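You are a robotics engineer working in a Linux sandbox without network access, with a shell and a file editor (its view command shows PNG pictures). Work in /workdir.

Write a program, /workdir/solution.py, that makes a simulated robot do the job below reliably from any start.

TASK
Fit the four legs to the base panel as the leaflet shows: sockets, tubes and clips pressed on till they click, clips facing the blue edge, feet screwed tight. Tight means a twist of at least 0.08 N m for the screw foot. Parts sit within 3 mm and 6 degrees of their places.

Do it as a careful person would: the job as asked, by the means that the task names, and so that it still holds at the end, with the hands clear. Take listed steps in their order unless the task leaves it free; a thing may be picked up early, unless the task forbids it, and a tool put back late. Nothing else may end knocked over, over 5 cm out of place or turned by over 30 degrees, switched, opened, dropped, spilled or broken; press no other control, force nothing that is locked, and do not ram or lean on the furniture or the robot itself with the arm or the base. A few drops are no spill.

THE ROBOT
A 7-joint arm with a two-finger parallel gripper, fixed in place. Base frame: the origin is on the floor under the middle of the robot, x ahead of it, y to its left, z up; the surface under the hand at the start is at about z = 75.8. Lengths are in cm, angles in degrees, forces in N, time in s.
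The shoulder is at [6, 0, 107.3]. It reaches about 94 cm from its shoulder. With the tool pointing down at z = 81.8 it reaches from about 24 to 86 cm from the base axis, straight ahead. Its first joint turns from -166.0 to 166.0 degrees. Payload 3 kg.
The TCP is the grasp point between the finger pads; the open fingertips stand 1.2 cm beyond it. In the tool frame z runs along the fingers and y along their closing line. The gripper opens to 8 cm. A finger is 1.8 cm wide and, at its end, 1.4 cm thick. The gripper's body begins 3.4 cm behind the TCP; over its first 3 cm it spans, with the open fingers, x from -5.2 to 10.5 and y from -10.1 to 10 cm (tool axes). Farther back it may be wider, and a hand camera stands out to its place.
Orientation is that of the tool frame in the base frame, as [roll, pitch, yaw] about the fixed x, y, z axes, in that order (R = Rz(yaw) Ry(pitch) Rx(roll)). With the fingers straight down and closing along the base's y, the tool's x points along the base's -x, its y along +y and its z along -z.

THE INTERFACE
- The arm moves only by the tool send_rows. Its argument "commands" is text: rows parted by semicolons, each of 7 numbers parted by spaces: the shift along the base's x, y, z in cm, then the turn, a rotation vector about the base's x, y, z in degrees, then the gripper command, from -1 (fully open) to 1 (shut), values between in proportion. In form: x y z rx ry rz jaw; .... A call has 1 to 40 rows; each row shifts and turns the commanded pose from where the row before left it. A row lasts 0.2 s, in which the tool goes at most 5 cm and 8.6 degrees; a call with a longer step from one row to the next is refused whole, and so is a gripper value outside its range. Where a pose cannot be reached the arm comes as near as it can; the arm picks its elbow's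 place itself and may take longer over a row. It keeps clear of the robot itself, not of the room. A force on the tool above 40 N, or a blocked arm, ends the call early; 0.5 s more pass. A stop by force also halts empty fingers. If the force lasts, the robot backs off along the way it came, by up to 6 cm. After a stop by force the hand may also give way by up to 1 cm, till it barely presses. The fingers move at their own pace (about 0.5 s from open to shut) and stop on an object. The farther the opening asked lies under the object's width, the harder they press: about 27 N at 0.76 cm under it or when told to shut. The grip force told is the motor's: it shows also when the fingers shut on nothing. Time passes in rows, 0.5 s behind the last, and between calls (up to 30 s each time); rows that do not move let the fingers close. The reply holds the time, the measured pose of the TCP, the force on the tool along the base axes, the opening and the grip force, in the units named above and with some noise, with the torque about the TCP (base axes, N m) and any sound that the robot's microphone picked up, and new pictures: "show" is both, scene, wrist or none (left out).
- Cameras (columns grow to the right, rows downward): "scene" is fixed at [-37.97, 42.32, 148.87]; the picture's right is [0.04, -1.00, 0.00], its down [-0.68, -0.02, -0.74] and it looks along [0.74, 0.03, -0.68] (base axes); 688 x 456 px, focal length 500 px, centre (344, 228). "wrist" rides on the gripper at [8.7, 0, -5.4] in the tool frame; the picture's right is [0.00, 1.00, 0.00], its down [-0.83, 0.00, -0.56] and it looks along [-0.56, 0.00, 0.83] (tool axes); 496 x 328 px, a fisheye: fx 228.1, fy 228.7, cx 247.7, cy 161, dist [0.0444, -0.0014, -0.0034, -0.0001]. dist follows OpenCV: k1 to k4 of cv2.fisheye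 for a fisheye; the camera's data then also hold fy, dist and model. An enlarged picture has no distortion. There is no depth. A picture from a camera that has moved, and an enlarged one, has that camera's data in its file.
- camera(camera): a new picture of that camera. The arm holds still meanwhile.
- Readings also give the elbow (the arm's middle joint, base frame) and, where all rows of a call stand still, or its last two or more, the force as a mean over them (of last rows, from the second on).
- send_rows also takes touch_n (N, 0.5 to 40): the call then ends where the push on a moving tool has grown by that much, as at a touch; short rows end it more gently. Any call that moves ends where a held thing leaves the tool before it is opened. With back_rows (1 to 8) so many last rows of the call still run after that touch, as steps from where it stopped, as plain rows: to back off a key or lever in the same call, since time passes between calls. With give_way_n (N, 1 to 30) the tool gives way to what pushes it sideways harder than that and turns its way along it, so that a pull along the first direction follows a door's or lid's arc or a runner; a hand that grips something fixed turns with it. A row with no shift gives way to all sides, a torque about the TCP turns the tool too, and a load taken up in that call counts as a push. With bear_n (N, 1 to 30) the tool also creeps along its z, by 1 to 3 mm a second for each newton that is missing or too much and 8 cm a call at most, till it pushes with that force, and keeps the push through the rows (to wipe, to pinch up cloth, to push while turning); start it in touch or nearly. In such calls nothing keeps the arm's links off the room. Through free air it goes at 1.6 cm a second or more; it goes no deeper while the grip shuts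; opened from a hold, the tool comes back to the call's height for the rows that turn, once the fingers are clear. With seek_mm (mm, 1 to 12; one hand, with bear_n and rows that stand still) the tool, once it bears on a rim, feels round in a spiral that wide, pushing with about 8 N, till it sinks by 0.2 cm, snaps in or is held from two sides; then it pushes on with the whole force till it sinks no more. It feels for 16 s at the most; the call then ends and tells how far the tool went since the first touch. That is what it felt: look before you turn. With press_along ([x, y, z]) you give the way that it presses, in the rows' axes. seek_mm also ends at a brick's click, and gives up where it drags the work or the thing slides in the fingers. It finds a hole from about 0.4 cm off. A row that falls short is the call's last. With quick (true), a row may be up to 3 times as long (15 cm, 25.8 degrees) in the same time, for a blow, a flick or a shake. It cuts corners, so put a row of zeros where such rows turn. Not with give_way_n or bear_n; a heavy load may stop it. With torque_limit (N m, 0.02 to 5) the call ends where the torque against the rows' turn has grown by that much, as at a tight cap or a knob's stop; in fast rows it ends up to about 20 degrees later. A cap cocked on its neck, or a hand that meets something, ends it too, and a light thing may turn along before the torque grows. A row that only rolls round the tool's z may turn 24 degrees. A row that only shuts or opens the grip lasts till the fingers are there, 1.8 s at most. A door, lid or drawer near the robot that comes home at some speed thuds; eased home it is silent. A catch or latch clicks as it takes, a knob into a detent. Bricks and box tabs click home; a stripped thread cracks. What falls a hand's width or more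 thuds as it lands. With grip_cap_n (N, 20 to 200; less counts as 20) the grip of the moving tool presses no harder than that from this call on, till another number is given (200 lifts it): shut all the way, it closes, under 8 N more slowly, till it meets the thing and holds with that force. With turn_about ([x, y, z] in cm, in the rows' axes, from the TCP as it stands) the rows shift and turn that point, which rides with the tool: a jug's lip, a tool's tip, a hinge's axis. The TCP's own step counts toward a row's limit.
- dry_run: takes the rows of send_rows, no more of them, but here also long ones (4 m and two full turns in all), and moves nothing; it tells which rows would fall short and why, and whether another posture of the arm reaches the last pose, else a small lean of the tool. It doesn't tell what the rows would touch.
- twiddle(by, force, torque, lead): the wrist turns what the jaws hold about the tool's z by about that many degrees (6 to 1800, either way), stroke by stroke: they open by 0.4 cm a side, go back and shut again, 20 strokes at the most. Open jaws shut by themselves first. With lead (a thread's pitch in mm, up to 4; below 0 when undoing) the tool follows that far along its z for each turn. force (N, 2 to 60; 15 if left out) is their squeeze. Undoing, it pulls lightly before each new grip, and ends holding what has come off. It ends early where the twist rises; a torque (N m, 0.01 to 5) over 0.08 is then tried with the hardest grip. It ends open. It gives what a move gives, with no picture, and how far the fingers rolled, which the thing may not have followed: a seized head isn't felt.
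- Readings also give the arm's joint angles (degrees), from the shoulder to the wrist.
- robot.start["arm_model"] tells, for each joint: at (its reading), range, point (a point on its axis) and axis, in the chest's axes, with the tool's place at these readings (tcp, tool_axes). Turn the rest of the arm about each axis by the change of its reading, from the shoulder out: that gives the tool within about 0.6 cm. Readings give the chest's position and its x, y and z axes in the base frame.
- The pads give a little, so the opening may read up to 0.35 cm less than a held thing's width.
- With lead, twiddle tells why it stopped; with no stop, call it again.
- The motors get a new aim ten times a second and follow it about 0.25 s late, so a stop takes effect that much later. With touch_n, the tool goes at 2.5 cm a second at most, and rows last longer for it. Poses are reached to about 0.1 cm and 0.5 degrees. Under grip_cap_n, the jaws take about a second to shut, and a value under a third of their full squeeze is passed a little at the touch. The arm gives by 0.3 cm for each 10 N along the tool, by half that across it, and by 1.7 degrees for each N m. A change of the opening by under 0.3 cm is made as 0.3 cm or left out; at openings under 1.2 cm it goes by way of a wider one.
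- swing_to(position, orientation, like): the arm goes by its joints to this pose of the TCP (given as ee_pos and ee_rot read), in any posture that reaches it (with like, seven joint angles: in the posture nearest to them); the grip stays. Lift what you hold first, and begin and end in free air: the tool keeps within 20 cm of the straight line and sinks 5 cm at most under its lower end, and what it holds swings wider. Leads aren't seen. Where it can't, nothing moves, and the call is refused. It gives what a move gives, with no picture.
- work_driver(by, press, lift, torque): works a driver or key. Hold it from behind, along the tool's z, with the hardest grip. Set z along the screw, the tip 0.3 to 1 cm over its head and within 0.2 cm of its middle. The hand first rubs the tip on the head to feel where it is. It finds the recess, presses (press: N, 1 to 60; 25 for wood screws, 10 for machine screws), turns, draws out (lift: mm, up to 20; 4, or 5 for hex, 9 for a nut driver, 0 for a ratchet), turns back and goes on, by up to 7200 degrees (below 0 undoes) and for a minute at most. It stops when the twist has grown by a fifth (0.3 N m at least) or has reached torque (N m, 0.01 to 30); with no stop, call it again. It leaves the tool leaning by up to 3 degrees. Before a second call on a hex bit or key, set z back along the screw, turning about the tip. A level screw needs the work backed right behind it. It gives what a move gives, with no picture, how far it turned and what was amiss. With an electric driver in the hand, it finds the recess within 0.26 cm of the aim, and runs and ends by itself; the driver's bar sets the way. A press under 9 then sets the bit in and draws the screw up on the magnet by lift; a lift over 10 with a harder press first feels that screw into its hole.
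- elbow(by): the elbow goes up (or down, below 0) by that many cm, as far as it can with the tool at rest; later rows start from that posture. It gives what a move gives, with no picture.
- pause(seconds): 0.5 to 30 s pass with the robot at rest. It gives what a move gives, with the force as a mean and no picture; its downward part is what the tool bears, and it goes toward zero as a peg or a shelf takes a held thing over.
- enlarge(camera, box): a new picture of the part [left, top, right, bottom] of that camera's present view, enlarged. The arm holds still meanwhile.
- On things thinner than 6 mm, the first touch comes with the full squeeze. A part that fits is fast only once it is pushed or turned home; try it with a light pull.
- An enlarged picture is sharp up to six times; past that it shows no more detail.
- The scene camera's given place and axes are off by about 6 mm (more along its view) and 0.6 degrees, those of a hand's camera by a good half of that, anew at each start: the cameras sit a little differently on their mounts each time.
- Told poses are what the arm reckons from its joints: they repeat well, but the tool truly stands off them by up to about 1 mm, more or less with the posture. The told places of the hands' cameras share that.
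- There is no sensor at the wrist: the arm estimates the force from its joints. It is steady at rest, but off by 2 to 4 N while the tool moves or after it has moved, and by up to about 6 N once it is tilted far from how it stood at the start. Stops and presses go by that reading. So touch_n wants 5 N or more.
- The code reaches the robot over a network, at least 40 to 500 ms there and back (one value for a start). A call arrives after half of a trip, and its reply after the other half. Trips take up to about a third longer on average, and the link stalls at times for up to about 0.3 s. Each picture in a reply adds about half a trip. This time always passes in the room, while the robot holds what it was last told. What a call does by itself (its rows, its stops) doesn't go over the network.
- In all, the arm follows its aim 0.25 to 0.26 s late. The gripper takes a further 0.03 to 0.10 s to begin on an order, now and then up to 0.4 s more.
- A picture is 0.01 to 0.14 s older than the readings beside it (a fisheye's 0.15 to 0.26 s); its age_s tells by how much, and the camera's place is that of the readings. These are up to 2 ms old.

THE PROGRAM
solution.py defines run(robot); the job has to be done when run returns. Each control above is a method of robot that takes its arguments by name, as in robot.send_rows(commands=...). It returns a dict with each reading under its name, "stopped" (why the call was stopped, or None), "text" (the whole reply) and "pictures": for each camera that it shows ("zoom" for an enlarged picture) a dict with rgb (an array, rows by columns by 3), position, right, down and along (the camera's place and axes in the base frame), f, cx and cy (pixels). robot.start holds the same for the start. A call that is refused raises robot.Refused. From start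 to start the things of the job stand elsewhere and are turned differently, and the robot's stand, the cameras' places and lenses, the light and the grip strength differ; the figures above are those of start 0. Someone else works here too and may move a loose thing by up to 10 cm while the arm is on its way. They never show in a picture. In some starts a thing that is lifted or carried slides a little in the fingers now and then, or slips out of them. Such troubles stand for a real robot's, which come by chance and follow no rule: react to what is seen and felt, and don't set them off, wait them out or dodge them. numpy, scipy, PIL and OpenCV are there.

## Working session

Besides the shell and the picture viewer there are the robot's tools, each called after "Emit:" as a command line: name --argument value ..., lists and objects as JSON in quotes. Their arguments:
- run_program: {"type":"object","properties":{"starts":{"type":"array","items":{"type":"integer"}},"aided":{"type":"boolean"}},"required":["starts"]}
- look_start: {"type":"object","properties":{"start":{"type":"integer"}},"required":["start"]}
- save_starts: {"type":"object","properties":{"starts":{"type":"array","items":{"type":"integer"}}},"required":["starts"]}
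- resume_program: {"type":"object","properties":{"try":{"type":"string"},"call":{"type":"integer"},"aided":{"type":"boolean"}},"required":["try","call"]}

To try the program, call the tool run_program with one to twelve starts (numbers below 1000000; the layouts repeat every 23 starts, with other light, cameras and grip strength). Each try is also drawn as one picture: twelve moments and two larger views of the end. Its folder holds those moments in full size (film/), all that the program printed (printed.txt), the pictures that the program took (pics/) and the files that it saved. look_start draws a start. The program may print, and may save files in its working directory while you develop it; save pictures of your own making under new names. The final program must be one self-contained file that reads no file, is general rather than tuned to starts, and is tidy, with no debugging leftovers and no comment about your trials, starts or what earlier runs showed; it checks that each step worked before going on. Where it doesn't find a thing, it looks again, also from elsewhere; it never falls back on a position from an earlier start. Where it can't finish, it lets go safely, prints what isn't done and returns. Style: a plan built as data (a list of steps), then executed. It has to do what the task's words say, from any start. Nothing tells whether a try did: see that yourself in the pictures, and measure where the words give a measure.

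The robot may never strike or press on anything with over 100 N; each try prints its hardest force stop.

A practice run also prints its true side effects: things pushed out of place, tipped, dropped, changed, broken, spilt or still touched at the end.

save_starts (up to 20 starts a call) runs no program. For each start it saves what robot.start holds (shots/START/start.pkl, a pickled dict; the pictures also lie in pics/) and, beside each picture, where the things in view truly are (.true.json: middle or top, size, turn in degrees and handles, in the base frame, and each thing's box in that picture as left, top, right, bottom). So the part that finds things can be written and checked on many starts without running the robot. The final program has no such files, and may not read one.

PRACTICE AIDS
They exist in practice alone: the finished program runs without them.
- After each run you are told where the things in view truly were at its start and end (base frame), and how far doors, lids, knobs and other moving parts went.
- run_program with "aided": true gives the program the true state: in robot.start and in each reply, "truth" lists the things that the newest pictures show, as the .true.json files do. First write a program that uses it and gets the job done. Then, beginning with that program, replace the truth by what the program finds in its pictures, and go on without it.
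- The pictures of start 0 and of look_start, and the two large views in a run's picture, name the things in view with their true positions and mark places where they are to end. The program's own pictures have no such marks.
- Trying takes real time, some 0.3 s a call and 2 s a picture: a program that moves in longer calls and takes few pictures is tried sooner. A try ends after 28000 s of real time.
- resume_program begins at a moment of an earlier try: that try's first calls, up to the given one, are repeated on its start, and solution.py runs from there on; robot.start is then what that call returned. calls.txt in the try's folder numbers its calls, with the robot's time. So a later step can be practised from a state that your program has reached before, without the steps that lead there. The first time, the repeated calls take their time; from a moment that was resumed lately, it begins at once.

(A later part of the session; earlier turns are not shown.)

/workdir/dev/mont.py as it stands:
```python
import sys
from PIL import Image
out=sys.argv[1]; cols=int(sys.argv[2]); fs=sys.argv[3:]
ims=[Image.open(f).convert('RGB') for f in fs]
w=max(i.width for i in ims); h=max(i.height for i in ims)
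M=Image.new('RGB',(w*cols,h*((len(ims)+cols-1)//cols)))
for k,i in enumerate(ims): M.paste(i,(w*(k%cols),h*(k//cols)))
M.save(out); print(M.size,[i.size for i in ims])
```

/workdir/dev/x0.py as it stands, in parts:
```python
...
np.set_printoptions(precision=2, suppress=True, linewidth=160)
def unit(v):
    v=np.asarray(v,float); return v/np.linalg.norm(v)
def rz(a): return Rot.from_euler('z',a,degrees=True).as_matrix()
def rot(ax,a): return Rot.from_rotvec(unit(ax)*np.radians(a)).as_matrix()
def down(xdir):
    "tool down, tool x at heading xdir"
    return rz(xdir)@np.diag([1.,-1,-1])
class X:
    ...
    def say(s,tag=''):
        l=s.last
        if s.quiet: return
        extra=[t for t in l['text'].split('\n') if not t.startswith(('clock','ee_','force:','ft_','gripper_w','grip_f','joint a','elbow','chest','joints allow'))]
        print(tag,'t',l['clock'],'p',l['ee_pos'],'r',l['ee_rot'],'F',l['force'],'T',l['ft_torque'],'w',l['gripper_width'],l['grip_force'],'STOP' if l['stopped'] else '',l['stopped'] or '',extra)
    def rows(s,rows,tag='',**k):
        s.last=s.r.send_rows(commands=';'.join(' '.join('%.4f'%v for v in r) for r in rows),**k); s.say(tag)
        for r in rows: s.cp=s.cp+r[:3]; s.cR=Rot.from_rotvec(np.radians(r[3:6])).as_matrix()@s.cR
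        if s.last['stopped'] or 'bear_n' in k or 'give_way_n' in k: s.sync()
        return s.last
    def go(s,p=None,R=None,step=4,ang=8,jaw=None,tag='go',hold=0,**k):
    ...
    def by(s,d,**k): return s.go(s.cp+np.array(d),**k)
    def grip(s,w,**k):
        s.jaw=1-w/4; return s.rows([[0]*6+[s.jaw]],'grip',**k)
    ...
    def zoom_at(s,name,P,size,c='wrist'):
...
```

View /tmp/a.png

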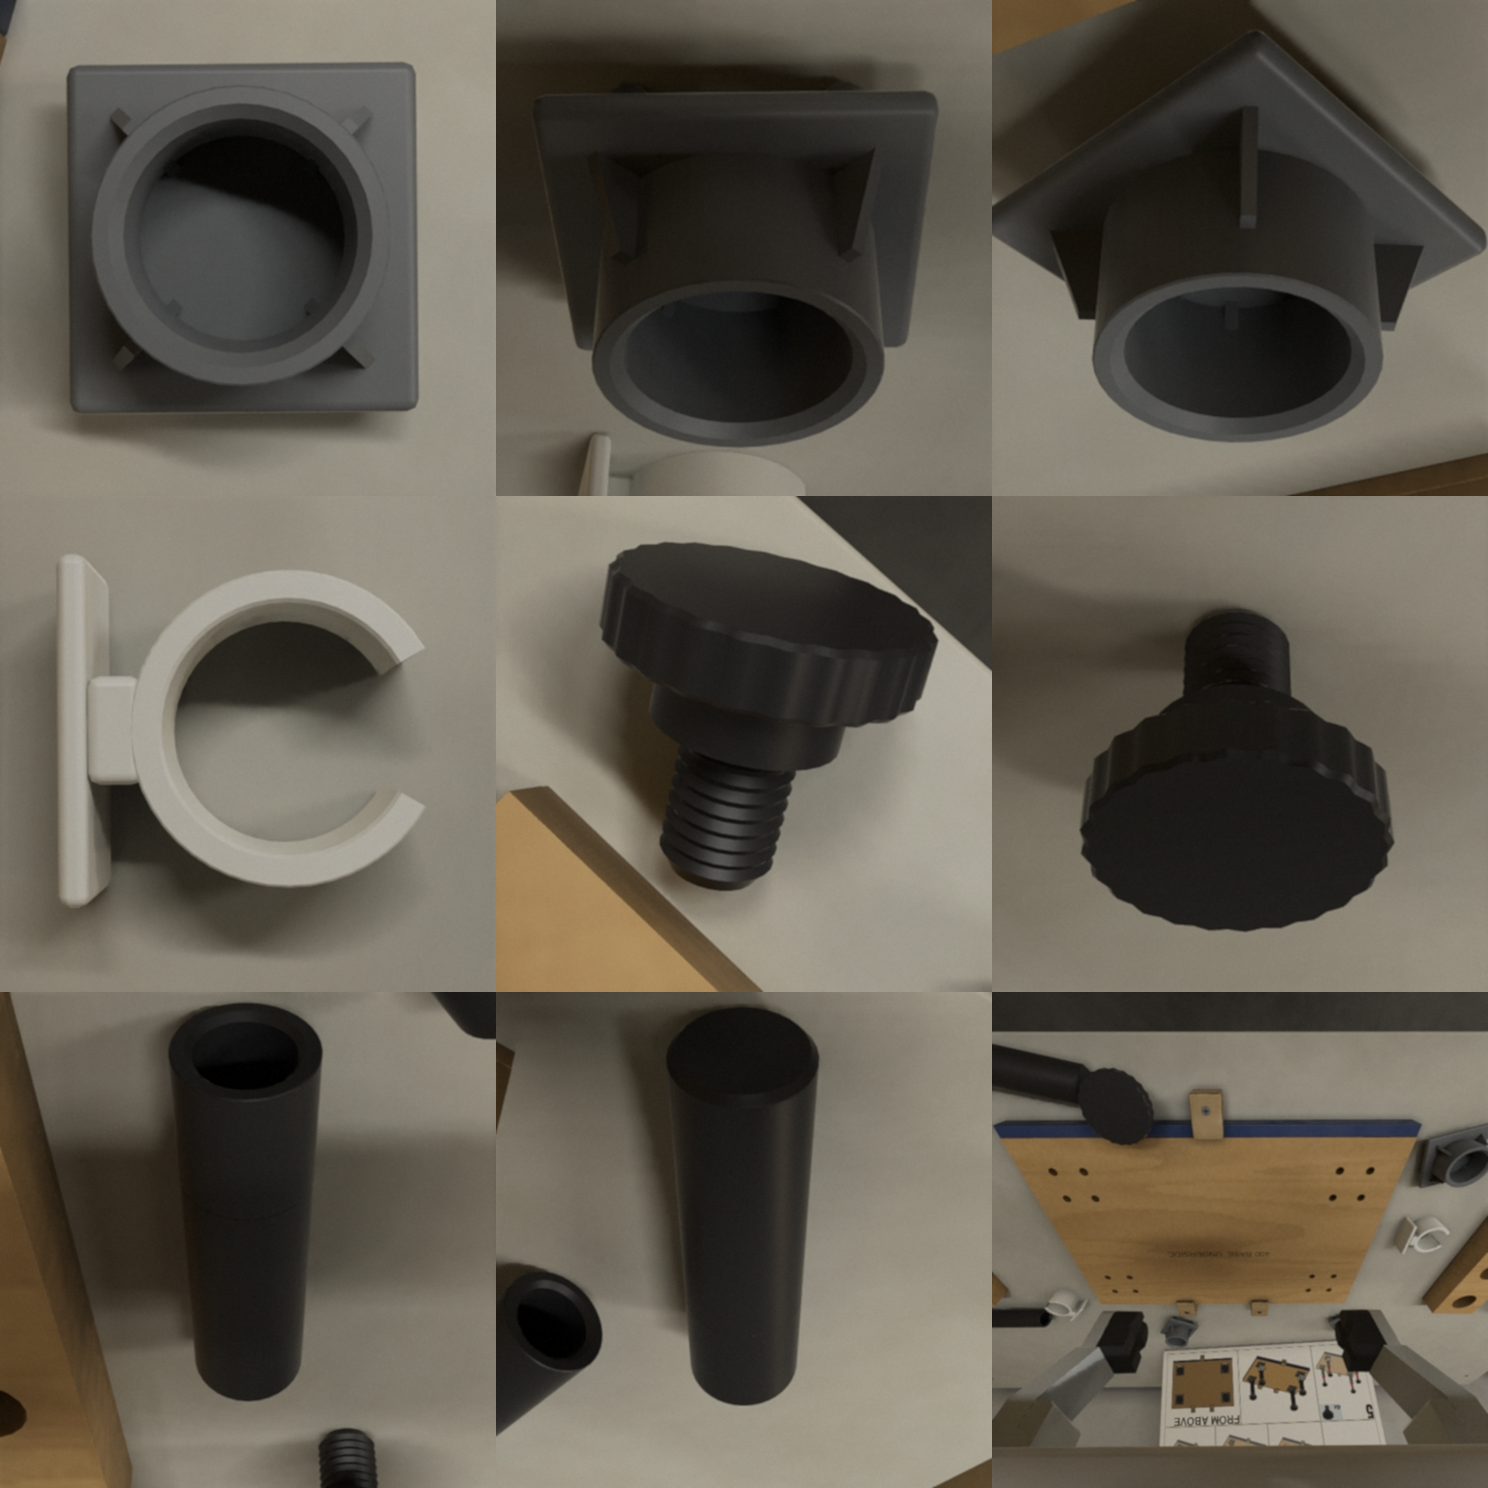

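View /tmp/b.png

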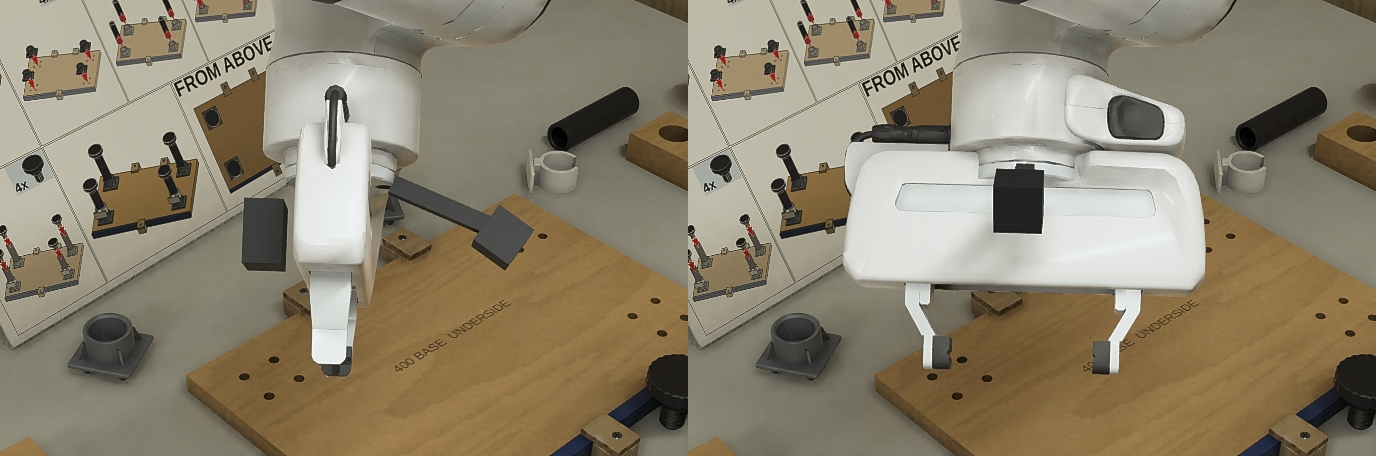

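```bash
cd /workdir; cat > dev/cal0.py <<'E'
import pickle, numpy as np, cv2, sys
from scipy.optimize import least_squares
from scipy.spatial.transform import Rotation as Rot
np.set_printoptions(precision=3,suppress=True,linewidth=150)
D='/workdir/runs/005_start0/'
def load(n,D=D): return pickle.load(open(D+n+'.pkl','rb'))['pic']
def cam(p,e):
    A=np.array([p['right'],p['down'],p['along']]); C=p['position']+A.T@e[:3]
    return C,Rot.from_rotvec(e[3:6]).as_matrix()@A
def proj(p,e,P):
    C,A=cam(p,e); v=(np.atleast_2d(P)-C)@A.T; return p['f']*v[:,:2]/v[:,2:]+[p['cx'],p['cy']]
def back(p,e,uv,z):
    C,A=cam(p,e); uv=np.atleast_2d(uv); d=np.c_[(uv-[p['cx'],p['cy']])/p['f'],np.ones(len(uv))]@A
    return C+d*((z-C[2])/d[:,2])[:,None]
def holes(p):
    g=p['rgb'][...,0].astype(np.float32); bg=cv2.medianBlur(p['rgb'][...,0],21).astype(np.float32)
    wood=cv2.medianBlur(p['rgb'],21).astype(float); w=(wood[...,0]-wood[...,2])/(wood.sum(2)+1)>0.17
    m=((g<0.6*bg)&w).astype(np.uint8); n,l,s,c=cv2.connectedComponentsWithStats(m)
    out=[]
    for i in range(1,n):
        if 5<s[i,4]<200:
            mm=cv2.dilate((l==i).astype(np.uint8),np.ones((3,3)))>0; ys,xs=np.nonzero(mm); wt=np.clip((0.85-g[mm]/bg[mm])/0.35,0,1)
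            out.append([(xs*wt).sum()/wt.sum(),(ys*wt).sum()/wt.sum(),wt.sum()])
    return np.array(out)
if __name__=='__main__':
    ps=[load(f'cal{i}') for i in range(6)]; e=np.zeros(6)
    H=[holes(p) for p in ps]; W=[back(p,e,h[:,:2],75.8) for p,h in zip(ps,H)]
    c=np.array([46.9,37.1]); R=Rot.from_euler('z',45,degrees=True).as_matrix()[:2,:2]
    print(((W[0][:,:2]-c)@R).round(1).tolist())
    def model(x):
        L=np.array([[sx*x[3]+a*x[5],sy*x[4]+b*x[5]] for sx in(-1,1) for sy in(-1,1) for a in (-1,1) for b in(-1,1)])
        R=Rot.from_euler('z',x[2],degrees=True).as_matrix()[:2,:2]
        return np.c_[L@R.T+x[:2],np.full(16,x[6])]
    x=np.r_[46.9,37.1,45,8.2,15,1.6,75.8,np.zeros(6),0,0]
    from scipy.spatial import cKDTree
    best=min(((np.minimum(cKDTree(W[0][:,:2]).query(model(np.r_[a,b,x[2:]])[:,:2])[0],1).sum(),a,b) for a in np.arange(43,51,.3) for b in np.arange(33,41,.3))); print(best); x[:2]=best[1:]
    for it in range(3):
        M=model(x); obs=[]
        for p,h in zip(ps,H):
            d,j=cKDTree(back(p,x[7:13],h[:,:2],75.8)).query(M); k=np.nonzero(d<[1,.4,.2][it])[0]; obs.append((p,k,h[j[k],:2]))
        f=lambda x:np.concatenate([(proj(p,x[7:13],model(x)[k])-u+x[13:15]).ravel() for p,k,u in obs])
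        r=least_squares(f,x,loss='soft_l1',f_scale=.3); x=r.x; print([len(o[1]) for o in obs],np.std(r.fun),x[:7],x[7:10],np.degrees(x[10:13]),x[13:])
    print(np.sqrt(np.diag(np.linalg.inv(r.jac.T@r.jac)))*np.std(r.fun))
    np.save('/tmp/e.npy',x)
    for p,k,u in obs:
        d=back(p,x[7:13],u-x[13:15],x[6])-model(x)[k]; print(d.mean(0),d.std(0))
    p=ps[0]; print('hole dia',2*np.sqrt(np.median(H[0][:,2])/np.pi)*32/p['f'])
E
python3 dev/cal0.py
```

```text
[[-20.2, -25.4], [-12.8, -3.4], [-9.5, 13.3], [-9.3, -19.8], [-9.3, -16.6], [-9.5, 10.2], [-6.3, 10.2], [-6.3, 13.4], [-6.1, -19.8], [-6.1, -16.6], [7.1, -19.7], [7.0, -16.5], [6.9, 10.3], [6.8, 13.5], [9.3, 12.7], [9.2, 15.7], [9.4, -16.5], [9.4, -13.5], [10.1, 10.3], [10.3, -19.7], [11.2, -12.6], [11.1, 11.9], [13.8, -11.2], [13.8, -3.7], [13.7, 1.1], [13.7, 8.1], [15.1, 3.0], [15.3, -9.3]]
(np.float64(3.634967488420564), np.float64(49.29999999999994), np.float64(35.09999999999998))
[15, 14, 16, 16, 14, 16] 0.4715383211908163 [49.822 35.111 44.935  9.401 17.204  1.833 75.806] [ 0.131  0.23  -4.749] [ 0.015  0.034 -0.422] [-0.359 -0.211]
[14, 14, 16, 16, 14, 16] 0.13345668852112094 [49.77  35.148 44.969  9.229 16.886  1.8   75.803] [ 0.112  0.222 -4.07 ] [ 0.019  0.018 -0.396] [-0.395 -0.205]
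[14, 14, 16, 16, 14, 16] 0.1334566840636683 [49.77  35.148 44.969  9.229 16.886  1.8   75.803] [ 0.112  0.222 -4.07 ] [ 0.019  0.018 -0.396] [-0.395 -0.205]
[0.095 0.067 0.073 0.318 0.582 0.062 0.011 0.029 0.023 1.237 0.    0.001 0.001 0.16  0.167]
[-0.017  0.017  0.   ] [0.007 0.006 0.   ]
[-0.014 -0.013  0.   ] [0.011 0.008 0.   ]
[ 0.03  -0.002  0.   ] [0.011 0.008 0.   ]
[-0.01   0.003  0.   ] [0.009 0.012 0.   ]
[ 0.006 -0.017  0.   ] [0.019 0.039 0.   ]
[-0.008  0.01   0.   ] [0.008 0.014 0.   ]
hole dia 0.821035672845244
```

```bash
cd /workdir; cat > dev/cal1.py <<'E'
from cal0 import *
from scipy.spatial import cKDTree
ps=[load(f'cal{i}') for i in range(6)]+[load(n,'/workdir/runs/003_start0/') for n in('wz0','wz1','panel_top')]
H=[holes(p) for p in ps]
def model(x):
    L=np.array([[sx*x[3]+a*1.6,sy*x[4]+b*1.6] for sx in(-1,1) for sy in(-1,1) for a in (-1,1) for b in(-1,1)])
    R=Rot.from_euler('z',x[2],degrees=True).as_matrix()[:2,:2]
    return np.c_[L@R.T+x[:2],np.full(16,x[6])]
x=np.r_[49.5,35.3,45,8.2,15,1.6,75.8,np.zeros(6),0,0]
for it in range(3):
    M=model(x); obs=[]
    for p,h in zip(ps,H):
        d,j=cKDTree(back(p,x[7:13],h[:,:2],75.8)).query(M); k=np.nonzero(d<[1,.4,.2][it])[0]; obs.append((p,k,h[j[k],:2]))
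    f=lambda x:np.concatenate([(proj(p,x[7:13],model(x)[k])-u+x[13:15]).ravel() for p,k,u in obs]+[[(x[4]-15)*100,x[5]-1.6]])
    r=least_squares(f,x,loss='soft_l1',f_scale=.3); x=r.x; print([len(o[1]) for o in obs],np.std(r.fun),x[:7],x[7:10],np.degrees(x[10:13]),x[13:])
print(np.sqrt(np.diag(np.linalg.inv(r.jac.T@r.jac)))*np.std(r.fun))
np.save('/tmp/e.npy',x)
for p,k,u in obs:
    d=back(p,x[7:13],u-x[13:15],x[6])-model(x)[k]; print(d.mean(0),d.std(0))
e=x[7:13]
# orthophoto of panel
R=Rot.from_euler('z',x[2],degrees=True).as_matrix()[:2,:2]
g=np.stack(np.meshgrid(np.arange(-25,25,.05),np.arange(-20,20,.05)),-1)[...,::-1]
P=np.c_[g.reshape(-1,2)@R.T+x[:2],np.full(g.size//2,75.8)]
uv=(proj(ps[0],e,P)+x[13:15]).reshape(g.shape).astype(np.float32)
o=cv2.remap(ps[0]['rgb'],uv[...,0],uv[...,1],cv2.INTER_CUBIC)
for a in range(0,1000,100): cv2.line(o,(a,0),(a,800),(255,0,0),1)
for a in range(0,800,100): cv2.line(o,(0,a),(1000,a),(255,0,0),1)
cv2.imwrite('/tmp/a.png',o[...,::-1])
def b(n,uv,z): return back(load(n),e,np.array(uv,float)-x[13:15],z)[:,:2]
d=lambda P:np.linalg.norm(P[0]-P[1])
for z in (74.9,75.1,75.3,75.5): print('plate',z,d(b('sock_top',[[68,240],[418,240]],z)))
print('collar',d(b('sock_top',[[92,236],[391,236]],77.9)),d(b('sock_top',[[109,236],[373,236]],77.9)),d(b('sock_top',[[124,236],[358,236]],77.7)),b('sock_top',[[241.5,236]],77.9))
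for z in (75.2,75.5): print('floor',z,d(b('sock_top',[[139,240],[345,240]],z)))
P=b('clip_top',[[289,74],[289,390],[289,102],[289,358],[133,234],[57,234],[87,234],[72,58],[72,411],[425,151],[425,310],[402,166],[402,297],[110,181],[110,287]],76.4); c=(P[0]+P[1])/2
ax=c-P[4]; ax/=np.linalg.norm(ax); print(c,np.degrees(np.arctan2(ax[1],ax[0]))); print((P-c)@np.array([ax,[-ax[1],ax[0]]]).T)
print('bottom',d(b('clip_top',[[285,125],[285,346]],74.0)),d(b('clip_top',[[109,90],[109,385]],74.0)))
E
cd dev; python3 cal1.py
```

```text
[15, 15, 16, 16, 14, 16, 4, 13, 15] 0.577655324200387 [49.462 35.363 45.078  8.198 15.     1.6   75.8  ] [ 0.075  0.199 -0.049] [ 0.019 -0.031 -0.293] [-0.349 -0.135]
[14, 14, 16, 16, 14, 16, 4, 13, 14] 0.13270081296224584 [49.462 35.363 45.083  8.199 15.     1.6   75.798] [ 0.068  0.194 -0.049] [ 0.023 -0.038 -0.291] [-0.378 -0.151]
[14, 14, 16, 16, 14, 16, 4, 13, 14] 0.13270081296224584 [49.462 35.363 45.083  8.199 15.     1.6   75.798] [ 0.068  0.194 -0.049] [ 0.023 -0.038 -0.291] [-0.378 -0.151]
[0.002 0.002 0.036 0.002 0.001 0.133 0.008 0.013 0.014 0.009 0.    0.    0.001 0.074 0.074]
[-0.016  0.007  0.   ] [0.004 0.004 0.   ]
[-0.016 -0.013  0.   ] [0.009 0.006 0.   ]
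[0.022 0.002 0.   ] [0.008 0.007 0.   ]
[-0.014  0.005  0.   ] [0.01 0.01 0.  ]
[ 0.017 -0.018  0.   ] [0.016 0.033 0.   ]
[-0.014  0.019  0.   ] [0.005 0.01  0.   ]
[-0.018  0.014  0.   ] [0.005 0.007 0.   ]
[-0.006 -0.002  0.   ] [0.009 0.005 0.   ]
[ 0.022 -0.002  0.   ] [0.008 0.007 0.   ]
plate 74.9 5.782245424364591
plate 75.1 5.714454019166176
plate 75.3 5.646662613967755
plate 75.5 5.578871208769339
collar 4.070987970781056 3.5944579069053284 3.231320183084496 [[24.094 45.23 ]]
floor 75.2 3.343427195336753
floor 75.5 3.2835768386149207
[29.74  54.089] 138.73025916228895
[[ 0.027  2.041]
 [-0.027 -2.041]
 [ 0.022  1.679]
 [-0.022 -1.628]
 [-2.015 -0.   ]
 [-2.997  0.013]
 [-2.61   0.008]
 [-2.774  2.285]
 [-2.833 -2.276]
 [ 1.771  1.023]
 [ 1.743 -1.031]
 [ 1.471  0.833]
 [ 1.448 -0.859]
 [-2.304  0.689]
 [-2.321 -0.681]]
bottom 3.3187401343391496 4.430537882936518
```

View /tmp/a.png

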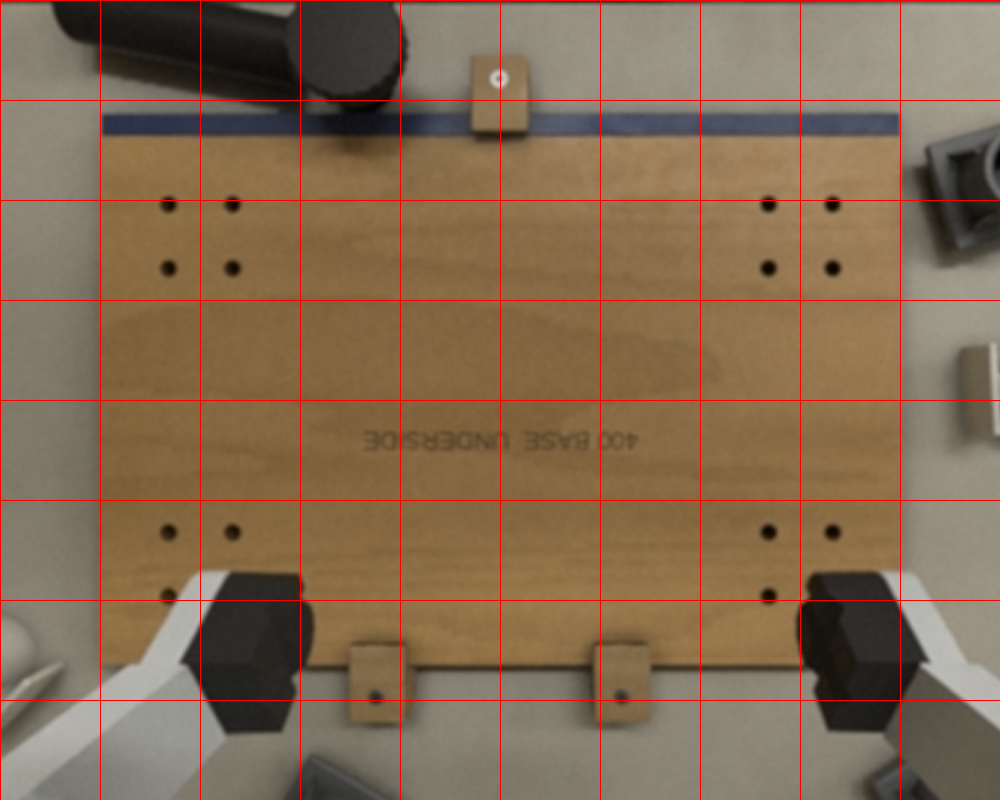

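```bash
cd /workdir; cat > dev/e3.py <<'E'
def run(robot):
    x=X(robot)
    O=np.array([49.462,35.363,75.8]); PR=rz(45.083)
    leg=O+PR@[-8.2,15,0]
    R=down(241); S=np.array([24.094,45.23,77.2])
    x.go(S+[0,0,8],R,jaw=-0.6,hold=2); x.go(S,R,step=2,hold=2)
    x.grip(0); x.by([0,0,6],hold=2); x.zoom_at('held',x.p+[0,0,-1],7)
    R=down(225.083); T=leg+[0,0,3.2]
    x.go(T+[0,0,3],R,hold=2)
    for off in (0.3,0.2,0.1):
        print('--- offset',off)
        x.go(T+[off,0,0.6],R,hold=2); print(x.p-T)
        x.by([0,0,-2],step=0.2,touch_n=6,tag='touch'); print(x.p-T)
        x.rows([[0]*6+[1]]*2,'still'); print(x.p-T)
        x.by([0,0,1.5])
    x.go(T+[0,0,0.6],R,hold=2); x.zoom_at('over',x.p+[0,0,-2],8)
    x.by([0,0,-2],step=0.2,touch_n=6,tag='touch'); print(x.p-T)
    for i in range(7):
        x.by([0,0,-0.15],hold=2); print(x.p-T)
    x.zoom_at('in',x.p+[0,0,-2],8)
    x.by([0,0,0.6],hold=2)
    x.by([0,0,0.6],hold=2)
    x.grip(6.5); x.by([0,0,8],hold=2); x.zoom_at('after',leg,8)
E
cat dev/x0.py dev/e3.py > solution.py
```

```text
(no output)
```

Emit:
run_program --starts '[0]'

```text
start 0: the program ran to its end; ended at 42 s after 34 calls; force stops 0; side effects: none; picture: runs/006_start0/film.png
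truly, at the start (base frame, cm): leg socket middle [24.1, 45.2, 75.9], turned 61.0 degrees; leg socket middle [80.2, -1.1, 75.9], turned -65.0 degrees; leg socket middle [47.9, 65.7, 75.9], turned 77.0 degrees; leg socket middle [71.0, 44.5, 75.9], turned 104.0 degrees; leg tube middle [16.1, 67.1, 75.6], turned 42.0 degrees; leg tube middle [47.5, 11.1, 75.6], turned -146.0 degrees; leg tube middle [6.1, 60.3, 75.6], turned 82.0 degrees; leg tube middle [87.9, 21.5, 75.6], turned -45.0 degrees; kickboard clip middle [30.2, 53.7, 75.2], turned 48.0 degrees; kickboard clip middle [78.0, 26.5, 75.2], turned -180.0 degrees; screw foot middle [23.8, 78.8, 76.6], turned -54.0 degrees; screw foot middle [92.4, 8.8, 76.6], turned -131.0 degrees; screw foot middle [11.2, 49.7, 75.9], turned -3.0 degrees; screw foot middle [42.7, 19.1, 76.6], turned -165.0 degrees; drilled block middle [22.9, 62.4, 75.6], turned -47.0 degrees
truly, at the end (base frame, cm): leg socket middle [33.1, 40.2, 77.7], turned 45.0 degrees; leg socket middle [80.2, -1.1, 75.9], turned -65.0 degrees; leg socket middle [47.9, 65.7, 75.9], turned 77.0 degrees; leg socket middle [71.0, 44.5, 75.9], turned 104.0 degrees; leg tube middle [16.1, 67.1, 75.6], turned 42.0 degrees; leg tube middle [47.5, 11.1, 75.6], turned -146.0 degrees; leg tube middle [6.1, 60.3, 75.6], turned 82.0 degrees; leg tube middle [87.9, 21.5, 75.6], turned -45.0 degrees; kickboard clip middle [30.2, 53.7, 75.2], turned 48.0 degrees; kickboard clip middle [78.0, 26.5, 75.2], turned -180.0 degrees; screw foot middle [23.8, 78.8, 76.6], turned -54.0 degrees; screw foot middle [92.4, 8.8, 76.6], turned -131.0 degrees; screw foot middle [11.2, 49.7, 75.9], turned -3.0 degrees; screw foot middle [42.7, 19.1, 76.6], turned -165.0 degrees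; drilled block middle [22.9, 62.4, 75.6], turned -47.0 degrees
 0.01 -0.51]
go t 24.6 p [33.17, 40.05, 80.11] r [179.9, -0.3, -134.6] F [-0.2, -0.5, 0.2] T [0.13, 0.0, 0.01] w 4.11 27.4   []
go t 25.9 p [33.05, 40.1, 79.69] r [-179.7, 0.1, -134.2] F [1.2, -0.4, 0.6] T [0.11, 0.19, 0.15] w 4.11 27.7   ['mean force: [1.32, -0.35, 0.58]']
touch t 28.0 p [33.05, 40.1, 78.99] r [-179.7, 0.1, -134.3] F [0.4, 0.8, 0.7] T [0.07, 0.03, -0.04] w 4.11 26.9 STOP stopped in row 6: the force on the tool changed by as much as was asked; the commanded pose now lies on the row's line, as far along as the tool got ["stopped in row 6: the force on the tool changed by as much as was asked; the commanded pose now lies on the row's line, as far along as the tool got"]
[-0.   -0.05 -0.01]
go t 29.2 p [33.05, 40.12, 78.89] r [-179.7, 0.1, -134.3] F [0.4, 0.8, 1.4] T [0.07, 0.01, -0.03] w 4.11 27.2   ['mean force: [0.41, 0.56, 1.15]']
[-0.   -0.03 -0.11]
go t 30.4 p [33.05, 40.13, 78.79] r [-179.7, 0.1, -134.3] F [0.0, 0.1, 3.0] T [0.06, -0.01, 0.01] w 4.11 26.7   ['mean force: [0.11, 0.07, 3.03]']
[-0.   -0.02 -0.21]
go t 31.6 p [33.08, 40.15, 78.68] r [-179.7, 0.1, -134.3] F [-0.4, -0.8, 5.3] T [-0.01, -0.01, 0.0] w 4.11 27.5   ['mean force: [-0.44, -0.69, 5.33]']
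[ 0.03  0.   -0.32]
go t 32.9 p [33.08, 40.11, 78.59] r [-179.7, 0.1, -134.3] F [-0.1, -1.1, 5.8] T [-0.02, 0.04, 0.04] w 4.11 26.5   ['mean force: [-0.08, -1.03, 5.7]']
[ 0.03 -0.04 -0.41]
go t 34.1 p [33.06, 40.14, 78.53] r [-179.7, 0.1, -134.3] F [-0.7, -2.3, 8.8] T [-0.02, 0.1, 0.0] w 4.11 27.5   ['mean force: [-0.67, -2.26, 8.85]']
[ 0.01 -0.01 -0.47]
go t 35.3 p [33.06, 40.11, 78.45] r [-179.7, 0.1, -134.3] F [-1.2, -2.5, 10.6] T [-0.04, 0.09, 0.07] w 4.11 26.7   ['mean force: [-1.22, -2.65, 11.16]']
[ 0.01 -0.04 -0.55]
go t 36.5 p [33.06, 40.11, 78.44] r [-179.7, 0.1, -134.3] F [-1.6, -3.2, 13.1] T [-0.09, 0.06, 0.04] w 4.11 26.8   ['mean force: [-1.61, -3.19, 13.14]']
[ 0.01 -0.04 -0.56]
go t 38.0 p [33.06, 40.11, 78.44] r [-179.7, 0.1, -134.3] F [1.0, 1.2, -2.9] T [-0.05, -0.11, -0.01] w 4.11 27.0   ['mean force: [1.13, 1.03, -1.54]']
go t 39.2 p [33.07, 40.11, 79.11] r [-179.7, 0.1, -134.1] F [1.6, 0.4, -0.3] T [0.03, 0.09, -0.04] w 4.11 27.2   ['mean force: [1.51, 0.65, -1.78]']
grip t 40.2 p [33.07, 40.11, 79.1] r [-179.7, 0.1, -134.2] F [1.6, 0.4, 0.0] T [0.04, 0.09, -0.03] w 6.49 0.0   ['mean force: [1.59, 0.44, -0.06]']
go t 41.7 p [33.1, 40.13, 87.11] r [-179.7, 0.1, -134.2] F [-1.4, 0.2, 0.8] T [0.24, -0.12, -0.11] w 6.49 0.2   ['mean force: [-1.04, 0.14, 1.13]']
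```

```bash
cd /workdir; cd $(dev/last); cut -c1-330 printed.txt | head -32;  python3 ../../dev/mont.py /tmp/a.png 4 held.png over.png in.png after.png
```

```text
go t 2.6 p [24.05, 45.28, 85.24] r [-180.0, 0.1, -119.0] F [0.9, -0.1, 1.0] T [0.18, 0.0, 0.05] w 6.39 0.1   ['mean force: [0.69, 0.12, 0.64]']
go t 4.4 p [24.04, 45.23, 77.2] r [-180.0, 0.1, -119.1] F [0.3, 0.8, 0.6] T [0.02, -0.01, 0.18] w 6.39 0.0   ['mean force: [0.66, 0.79, 0.15]']
grip t 5.9 p [24.04, 45.23, 77.21] r [-179.9, 0.1, -119.1] F [0.4, 0.9, 0.6] T [0.01, -0.01, 0.18] w 4.11 26.5   ['mean force: [0.39, 0.82, 0.61]']
go t 7.3 p [24.04, 45.22, 83.2] r [-180.0, 0.1, -119.1] F [0.0, -0.5, -0.1] T [0.03, -0.01, 0.02] w 4.11 26.7   ['mean force: [0.05, -0.55, 0.18]']
go t 9.3 p [33.09, 40.18, 82.04] r [180.0, 0.2, -134.7] F [0.8, 1.9, -0.2] T [-0.28, 0.12, 0.07] w 4.11 26.7   ['mean force: [1.1, 1.43, -0.14]']
--- offset 0.3
go t 10.5 p [33.34, 40.14, 79.65] r [180.0, 0.2, -134.7] F [0.5, 1.1, -0.8] T [-0.09, 0.02, 0.1] w 4.11 26.5   ['mean force: [0.65, 1.14, -0.97]']
[ 0.29 -0.01  0.65]
touch t 12.2 p [33.38, 40.17, 79.02] r [180.0, 0.2, -134.7] F [0.1, 0.9, 0.5] T [0.01, -0.18, 0.08] w 4.11 27.2 STOP stopped in row 6: the force on the tool changed by as much as was asked; the commanded pose now lies on the row's line, as far along as the tool got ["stopped in row 6: the force on the tool changed by as much as 
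[0.33 0.02 0.02]
still t 13.2 p [33.38, 40.18, 79.02] r [180.0, 0.2, -134.7] F [0.3, 1.1, -0.2] T [0.01, -0.17, 0.09] w 4.11 27.3   ['mean force: [0.31, 1.1, -0.12]']
[0.33 0.03 0.02]
go t 14.1 p [33.32, 40.13, 80.45] r [180.0, 0.1, -134.7] F [0.1, -0.3, 0.3] T [0.2, 0.03, 0.06] w 4.11 27.4   []
--- offset 0.2
go t 15.3 p [33.22, 40.17, 79.63] r [-180.0, 0.1, -135.2] F [0.5, 0.0, 0.4] T [0.14, 0.02, 0.08] w 4.11 26.8   ['mean force: [0.44, 0.0, 0.33]']
[0.17 0.02 0.63]
touch t 17.4 p [33.19, 40.19, 78.55] r [179.9, 0.1, -135.4] F [0.1, 1.2, -2.9] T [0.11, 0.03, 0.0] w 4.11 27.0 STOP stopped in row 8: the force on the tool changed by as much as was asked; the commanded pose now lies on the row's line, as far along as the tool got ["stopped in row 8: the force on the tool changed by as much as w
[ 0.14  0.04 -0.45]
still t 18.4 p [33.19, 40.19, 78.56] r [180.0, 0.1, -135.4] F [-0.2, 0.6, -2.8] T [0.07, -0.08, -0.05] w 4.11 26.9   ['mean force: [-0.15, 0.72, -2.71]']
[ 0.14  0.04 -0.44]
go t 19.2 p [33.21, 40.16, 80.15] r [180.0, -0.2, -135.1] F [1.3, 1.1, -0.4] T [-0.02, 0.04, 0.01] w 4.11 26.8   []
--- offset 0.1
go t 20.4 p [33.15, 40.15, 79.76] r [179.9, -0.3, -134.7] F [0.5, 0.1, 1.5] T [0.06, -0.05, 0.07] w 4.11 27.0   ['mean force: [0.49, 0.12, 1.37]']
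[0.1  0.   0.76]
touch t 22.8 p [33.15, 40.16, 78.49] r [179.8, -0.2, -135.3] F [0.1, 0.6, -0.8] T [0.15, -0.07, -0.16] w 4.11 26.3 STOP stopped in row 9: the force on the tool changed by as much as was asked; the commanded pose now lies on the row's line, as far along as the tool got ["stopped in row 9: the force on the tool changed by as much 
[ 0.1   0.01 -0.51]
still t 23.8 p [33.15, 40.16, 78.49] r [179.9, -0.2, -135.3] F [0.1, 3.0, -2.6] T [0.18, -0.03, -0.14] w 4.11 27.5   ['mean force: [0.07, 2.17, -2.06]']
[ 0.1   0.01 -0.51]
go t 24.6 p [33.17, 40.05, 80.11] r [179.9, -0.3, -134.6] F [-0.2, -0.5, 0.2] T [0.13, 0.0, 0.01] w 4.11 27.4   []
go t 25.9 p [33.05, 40.1, 79.69] r [-179.7, 0.1, -134.2] F [1.2, -0.4, 0.6] T [0.11, 0.19, 0.15] w 4.11 27.7   ['mean force: [1.32, -0.35, 0.58]']
touch t 28.0 p [33.05, 40.1, 78.99] r [-179.7, 0.1, -134.3] F [0.4, 0.8, 0.7] T [0.07, 0.03, -0.04] w 4.11 26.9 STOP stopped in row 6: the force on the tool changed by as much as was asked; the commanded pose now lies on the row's line, as far along as the tool got ["stopped in row 6: the force on the tool changed by as much as 
[-0.   -0.05 -0.01]
(1984, 496) [(496, 496), (496, 496), (496, 496), (496, 496)]
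```

View /tmp/a.png

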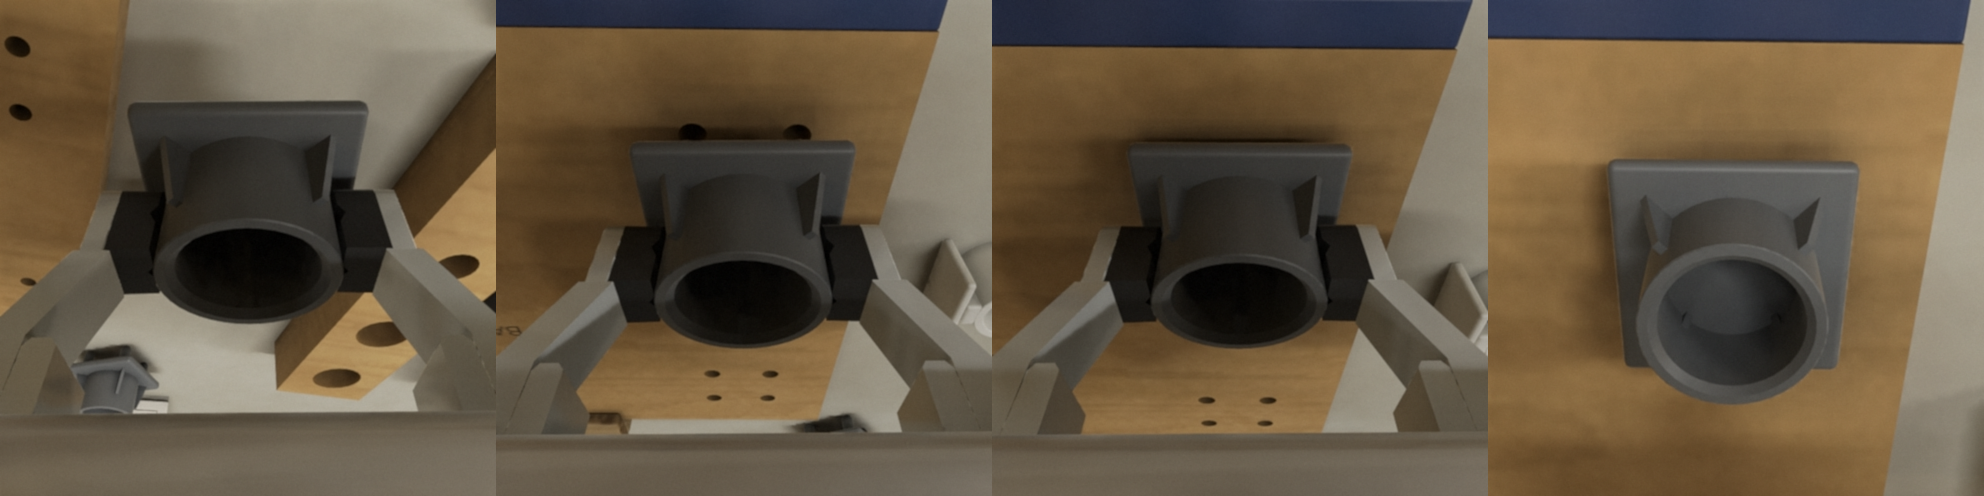

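```bash
cd /workdir; python3 - <<'E'
s=open('dev/x0.py').read()
s=s.replace("def unit(v):","import builtins\n_f=open('log.txt','w')\ndef print(*a): builtins.print(*a,file=_f,flush=True)\ndef unit(v):")
s=s.replace("'STOP' if l['stopped'] else '',l['stopped'] or '',extra)","'|'.join(e.split('; the commanded')[0] for e in extra if not e.startswith('mean f')))")
s=s.replace("'T',l['ft_torque'],","")
open('dev/x0.py','w').write(s)
E
cat > dev/e4.py <<'E'
def frame(z,x):
    z=unit(z); y=unit(np.cross(z,x)); return np.column_stack([np.cross(y,z),y,z])
def run(robot):
    x=X(robot)
    O=np.array([49.462,35.363,75.8]); PR=rz(45.083)
    leg=O+PR@[-8.2,15,0]
    R=down(241); S=np.array([24.094,45.23,77.2])
    x.go(S+[0,0,8],R,jaw=-0.6,hold=2); x.go(S,R,step=2,hold=2)
    x.grip(0); x.by([0,0,6],hold=2)
    R=down(225.083); T=leg+[0,0,3.2]
    x.go(T+[0,0,3],R,hold=2)
    x.go(T+[0,0,0.4],R,hold=2)
    x.by([0,0,-1.5],step=0.2,touch_n=8,tag='touch'); print(x.p-T)
    for i in range(8):
        x.by([0,0,-0.2],hold=1); print(x.p-T)
        if 'click' in x.last['text']: break
    x.by([0,0,-0.2],hold=1); print(x.p-T)
    x.go(x.p,hold=1); x.by([0,0,0.4],hold=2)
    x.grip(6.5); x.by([0,0,8],hold=2); x.zoom_at('after',leg,8)
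    # tube
    a=rz(42)@[1,0,0]; up=np.array([0,0,1.]); al=np.radians(42)
    R=frame(a*np.sin(al)-up*np.cos(al),a); G=np.array([16.1,67.1,75.6])-a*3.3
    x.go([20,55,95],down(300)); x.go(G-8*R[:,2]+[0,0,4],R,hold=2); x.go(G-4*R[:,2],R,jaw=-0.3,hold=2); x.go(G,R,step=1,hold=2)
    x.zoom_at('sc_pick',G+[0,0,3],20,'scene')
    x.grip(0); x.by([0,0,15],hold=2); x.zoom_at('held',x.p+a*3,12)
    Q=rot(np.cross(a,-up),90); R2=Q@R
    print(R2)
    # tool points outward at the leg
    h=np.degrees(np.arctan2(R2[1,2],R2[0,2])); 
    Rm=rot(np.cross(a,-up),42)@R
    x.go([25,48,100],Rm); 
    for k in (60,120,180): x.go(None,rz(-k)@Rm)
    R2=rz(-180)@R2
    T=leg+[0,0,3.0+9.05]
    x.go(T+[0,0,4],R2,hold=2); x.go(T+[0,0,.6],R2,hold=3); x.zoom_at('over',leg+[0,0,4],10); x.zoom_at('sc_over',leg+[0,0,8],20,'scene')
    x.by([0,0,-4],step=0.3,touch_n=8,tag='touch'); print(x.p-T)
    for i in range(8):
        x.by([0,0,-0.2],hold=1); print(x.p-T)
        if 'click' in x.last['text']: break
    x.by([0,0,-0.2],hold=1); print(x.p-T)
    x.go(x.p,hold=1); x.by([0,0,0.4],hold=2)
    x.grip(6); x.by(-6*R2[:,2],hold=2); x.zoom_at('after2',leg+[0,0,6],14)
E
cat dev/x0.py dev/e4.py > solution.py
```

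```text
(no output)
```

Emit:
run_program --starts '[0]'

```text
start 0: the program ran to its end; ended at 70 s after 52 calls; force stops 1, the hardest at 40 N; side effects: none; picture: runs/007_start0/film.png
truly, at the start (base frame, cm): leg socket middle [24.1, 45.2, 75.9], turned 61.0 degrees; leg socket middle [80.2, -1.1, 75.9], turned -65.0 degrees; leg socket middle [47.9, 65.7, 75.9], turned 77.0 degrees; leg socket middle [71.0, 44.5, 75.9], turned 104.0 degrees; leg tube middle [16.1, 67.1, 75.6], turned 42.0 degrees; leg tube middle [47.5, 11.1, 75.6], turned -146.0 degrees; leg tube middle [6.1, 60.3, 75.6], turned 82.0 degrees; leg tube middle [87.9, 21.5, 75.6], turned -45.0 degrees; kickboard clip middle [30.2, 53.7, 75.2], turned 48.0 degrees; kickboard clip middle [78.0, 26.5, 75.2], turned -180.0 degrees; screw foot middle [23.8, 78.8, 76.6], turned -54.0 degrees; screw foot middle [92.4, 8.8, 76.6], turned -131.0 degrees; screw foot middle [11.2, 49.7, 75.9], turned -3.0 degrees; screw foot middle [42.7, 19.1, 76.6], turned -165.0 degrees; drilled block middle [22.9, 62.4, 75.6], turned -47.0 degrees
truly, at the end (base frame, cm): leg socket middle [33.1, 40.2, 76.6], turned 45.0 degrees; leg socket middle [80.2, -1.1, 75.9], turned -65.0 degrees; leg socket middle [47.9, 65.7, 75.9], turned 77.0 degrees; leg socket middle [71.0, 44.5, 75.9], turned 104.0 degrees; leg tube middle [49.4, 49.0, 77.4], turned 38.0 degrees; leg tube middle [47.5, 11.1, 75.6], turned -146.0 degrees; leg tube middle [4.5, 61.3, 75.6], turned -16.0 degrees; leg tube middle [87.9, 21.5, 75.6], turned -45.0 degrees; kickboard clip middle [30.2, 53.7, 75.2], turned 48.0 degrees; kickboard clip middle [78.0, 26.5, 75.2], turned -180.0 degrees; screw foot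 middle [23.8, 78.8, 76.6], turned -54.0 degrees; screw foot middle [92.4, 8.8, 76.6], turned -131.0 degrees; screw foot middle [11.2, 49.7, 75.9], turned -3.0 degrees; screw foot middle [42.7, 19.1, 76.6], turned -165.0 degrees; drilled block middle [23.1, 62.2, 75.6], turned -46.0 degrees
```

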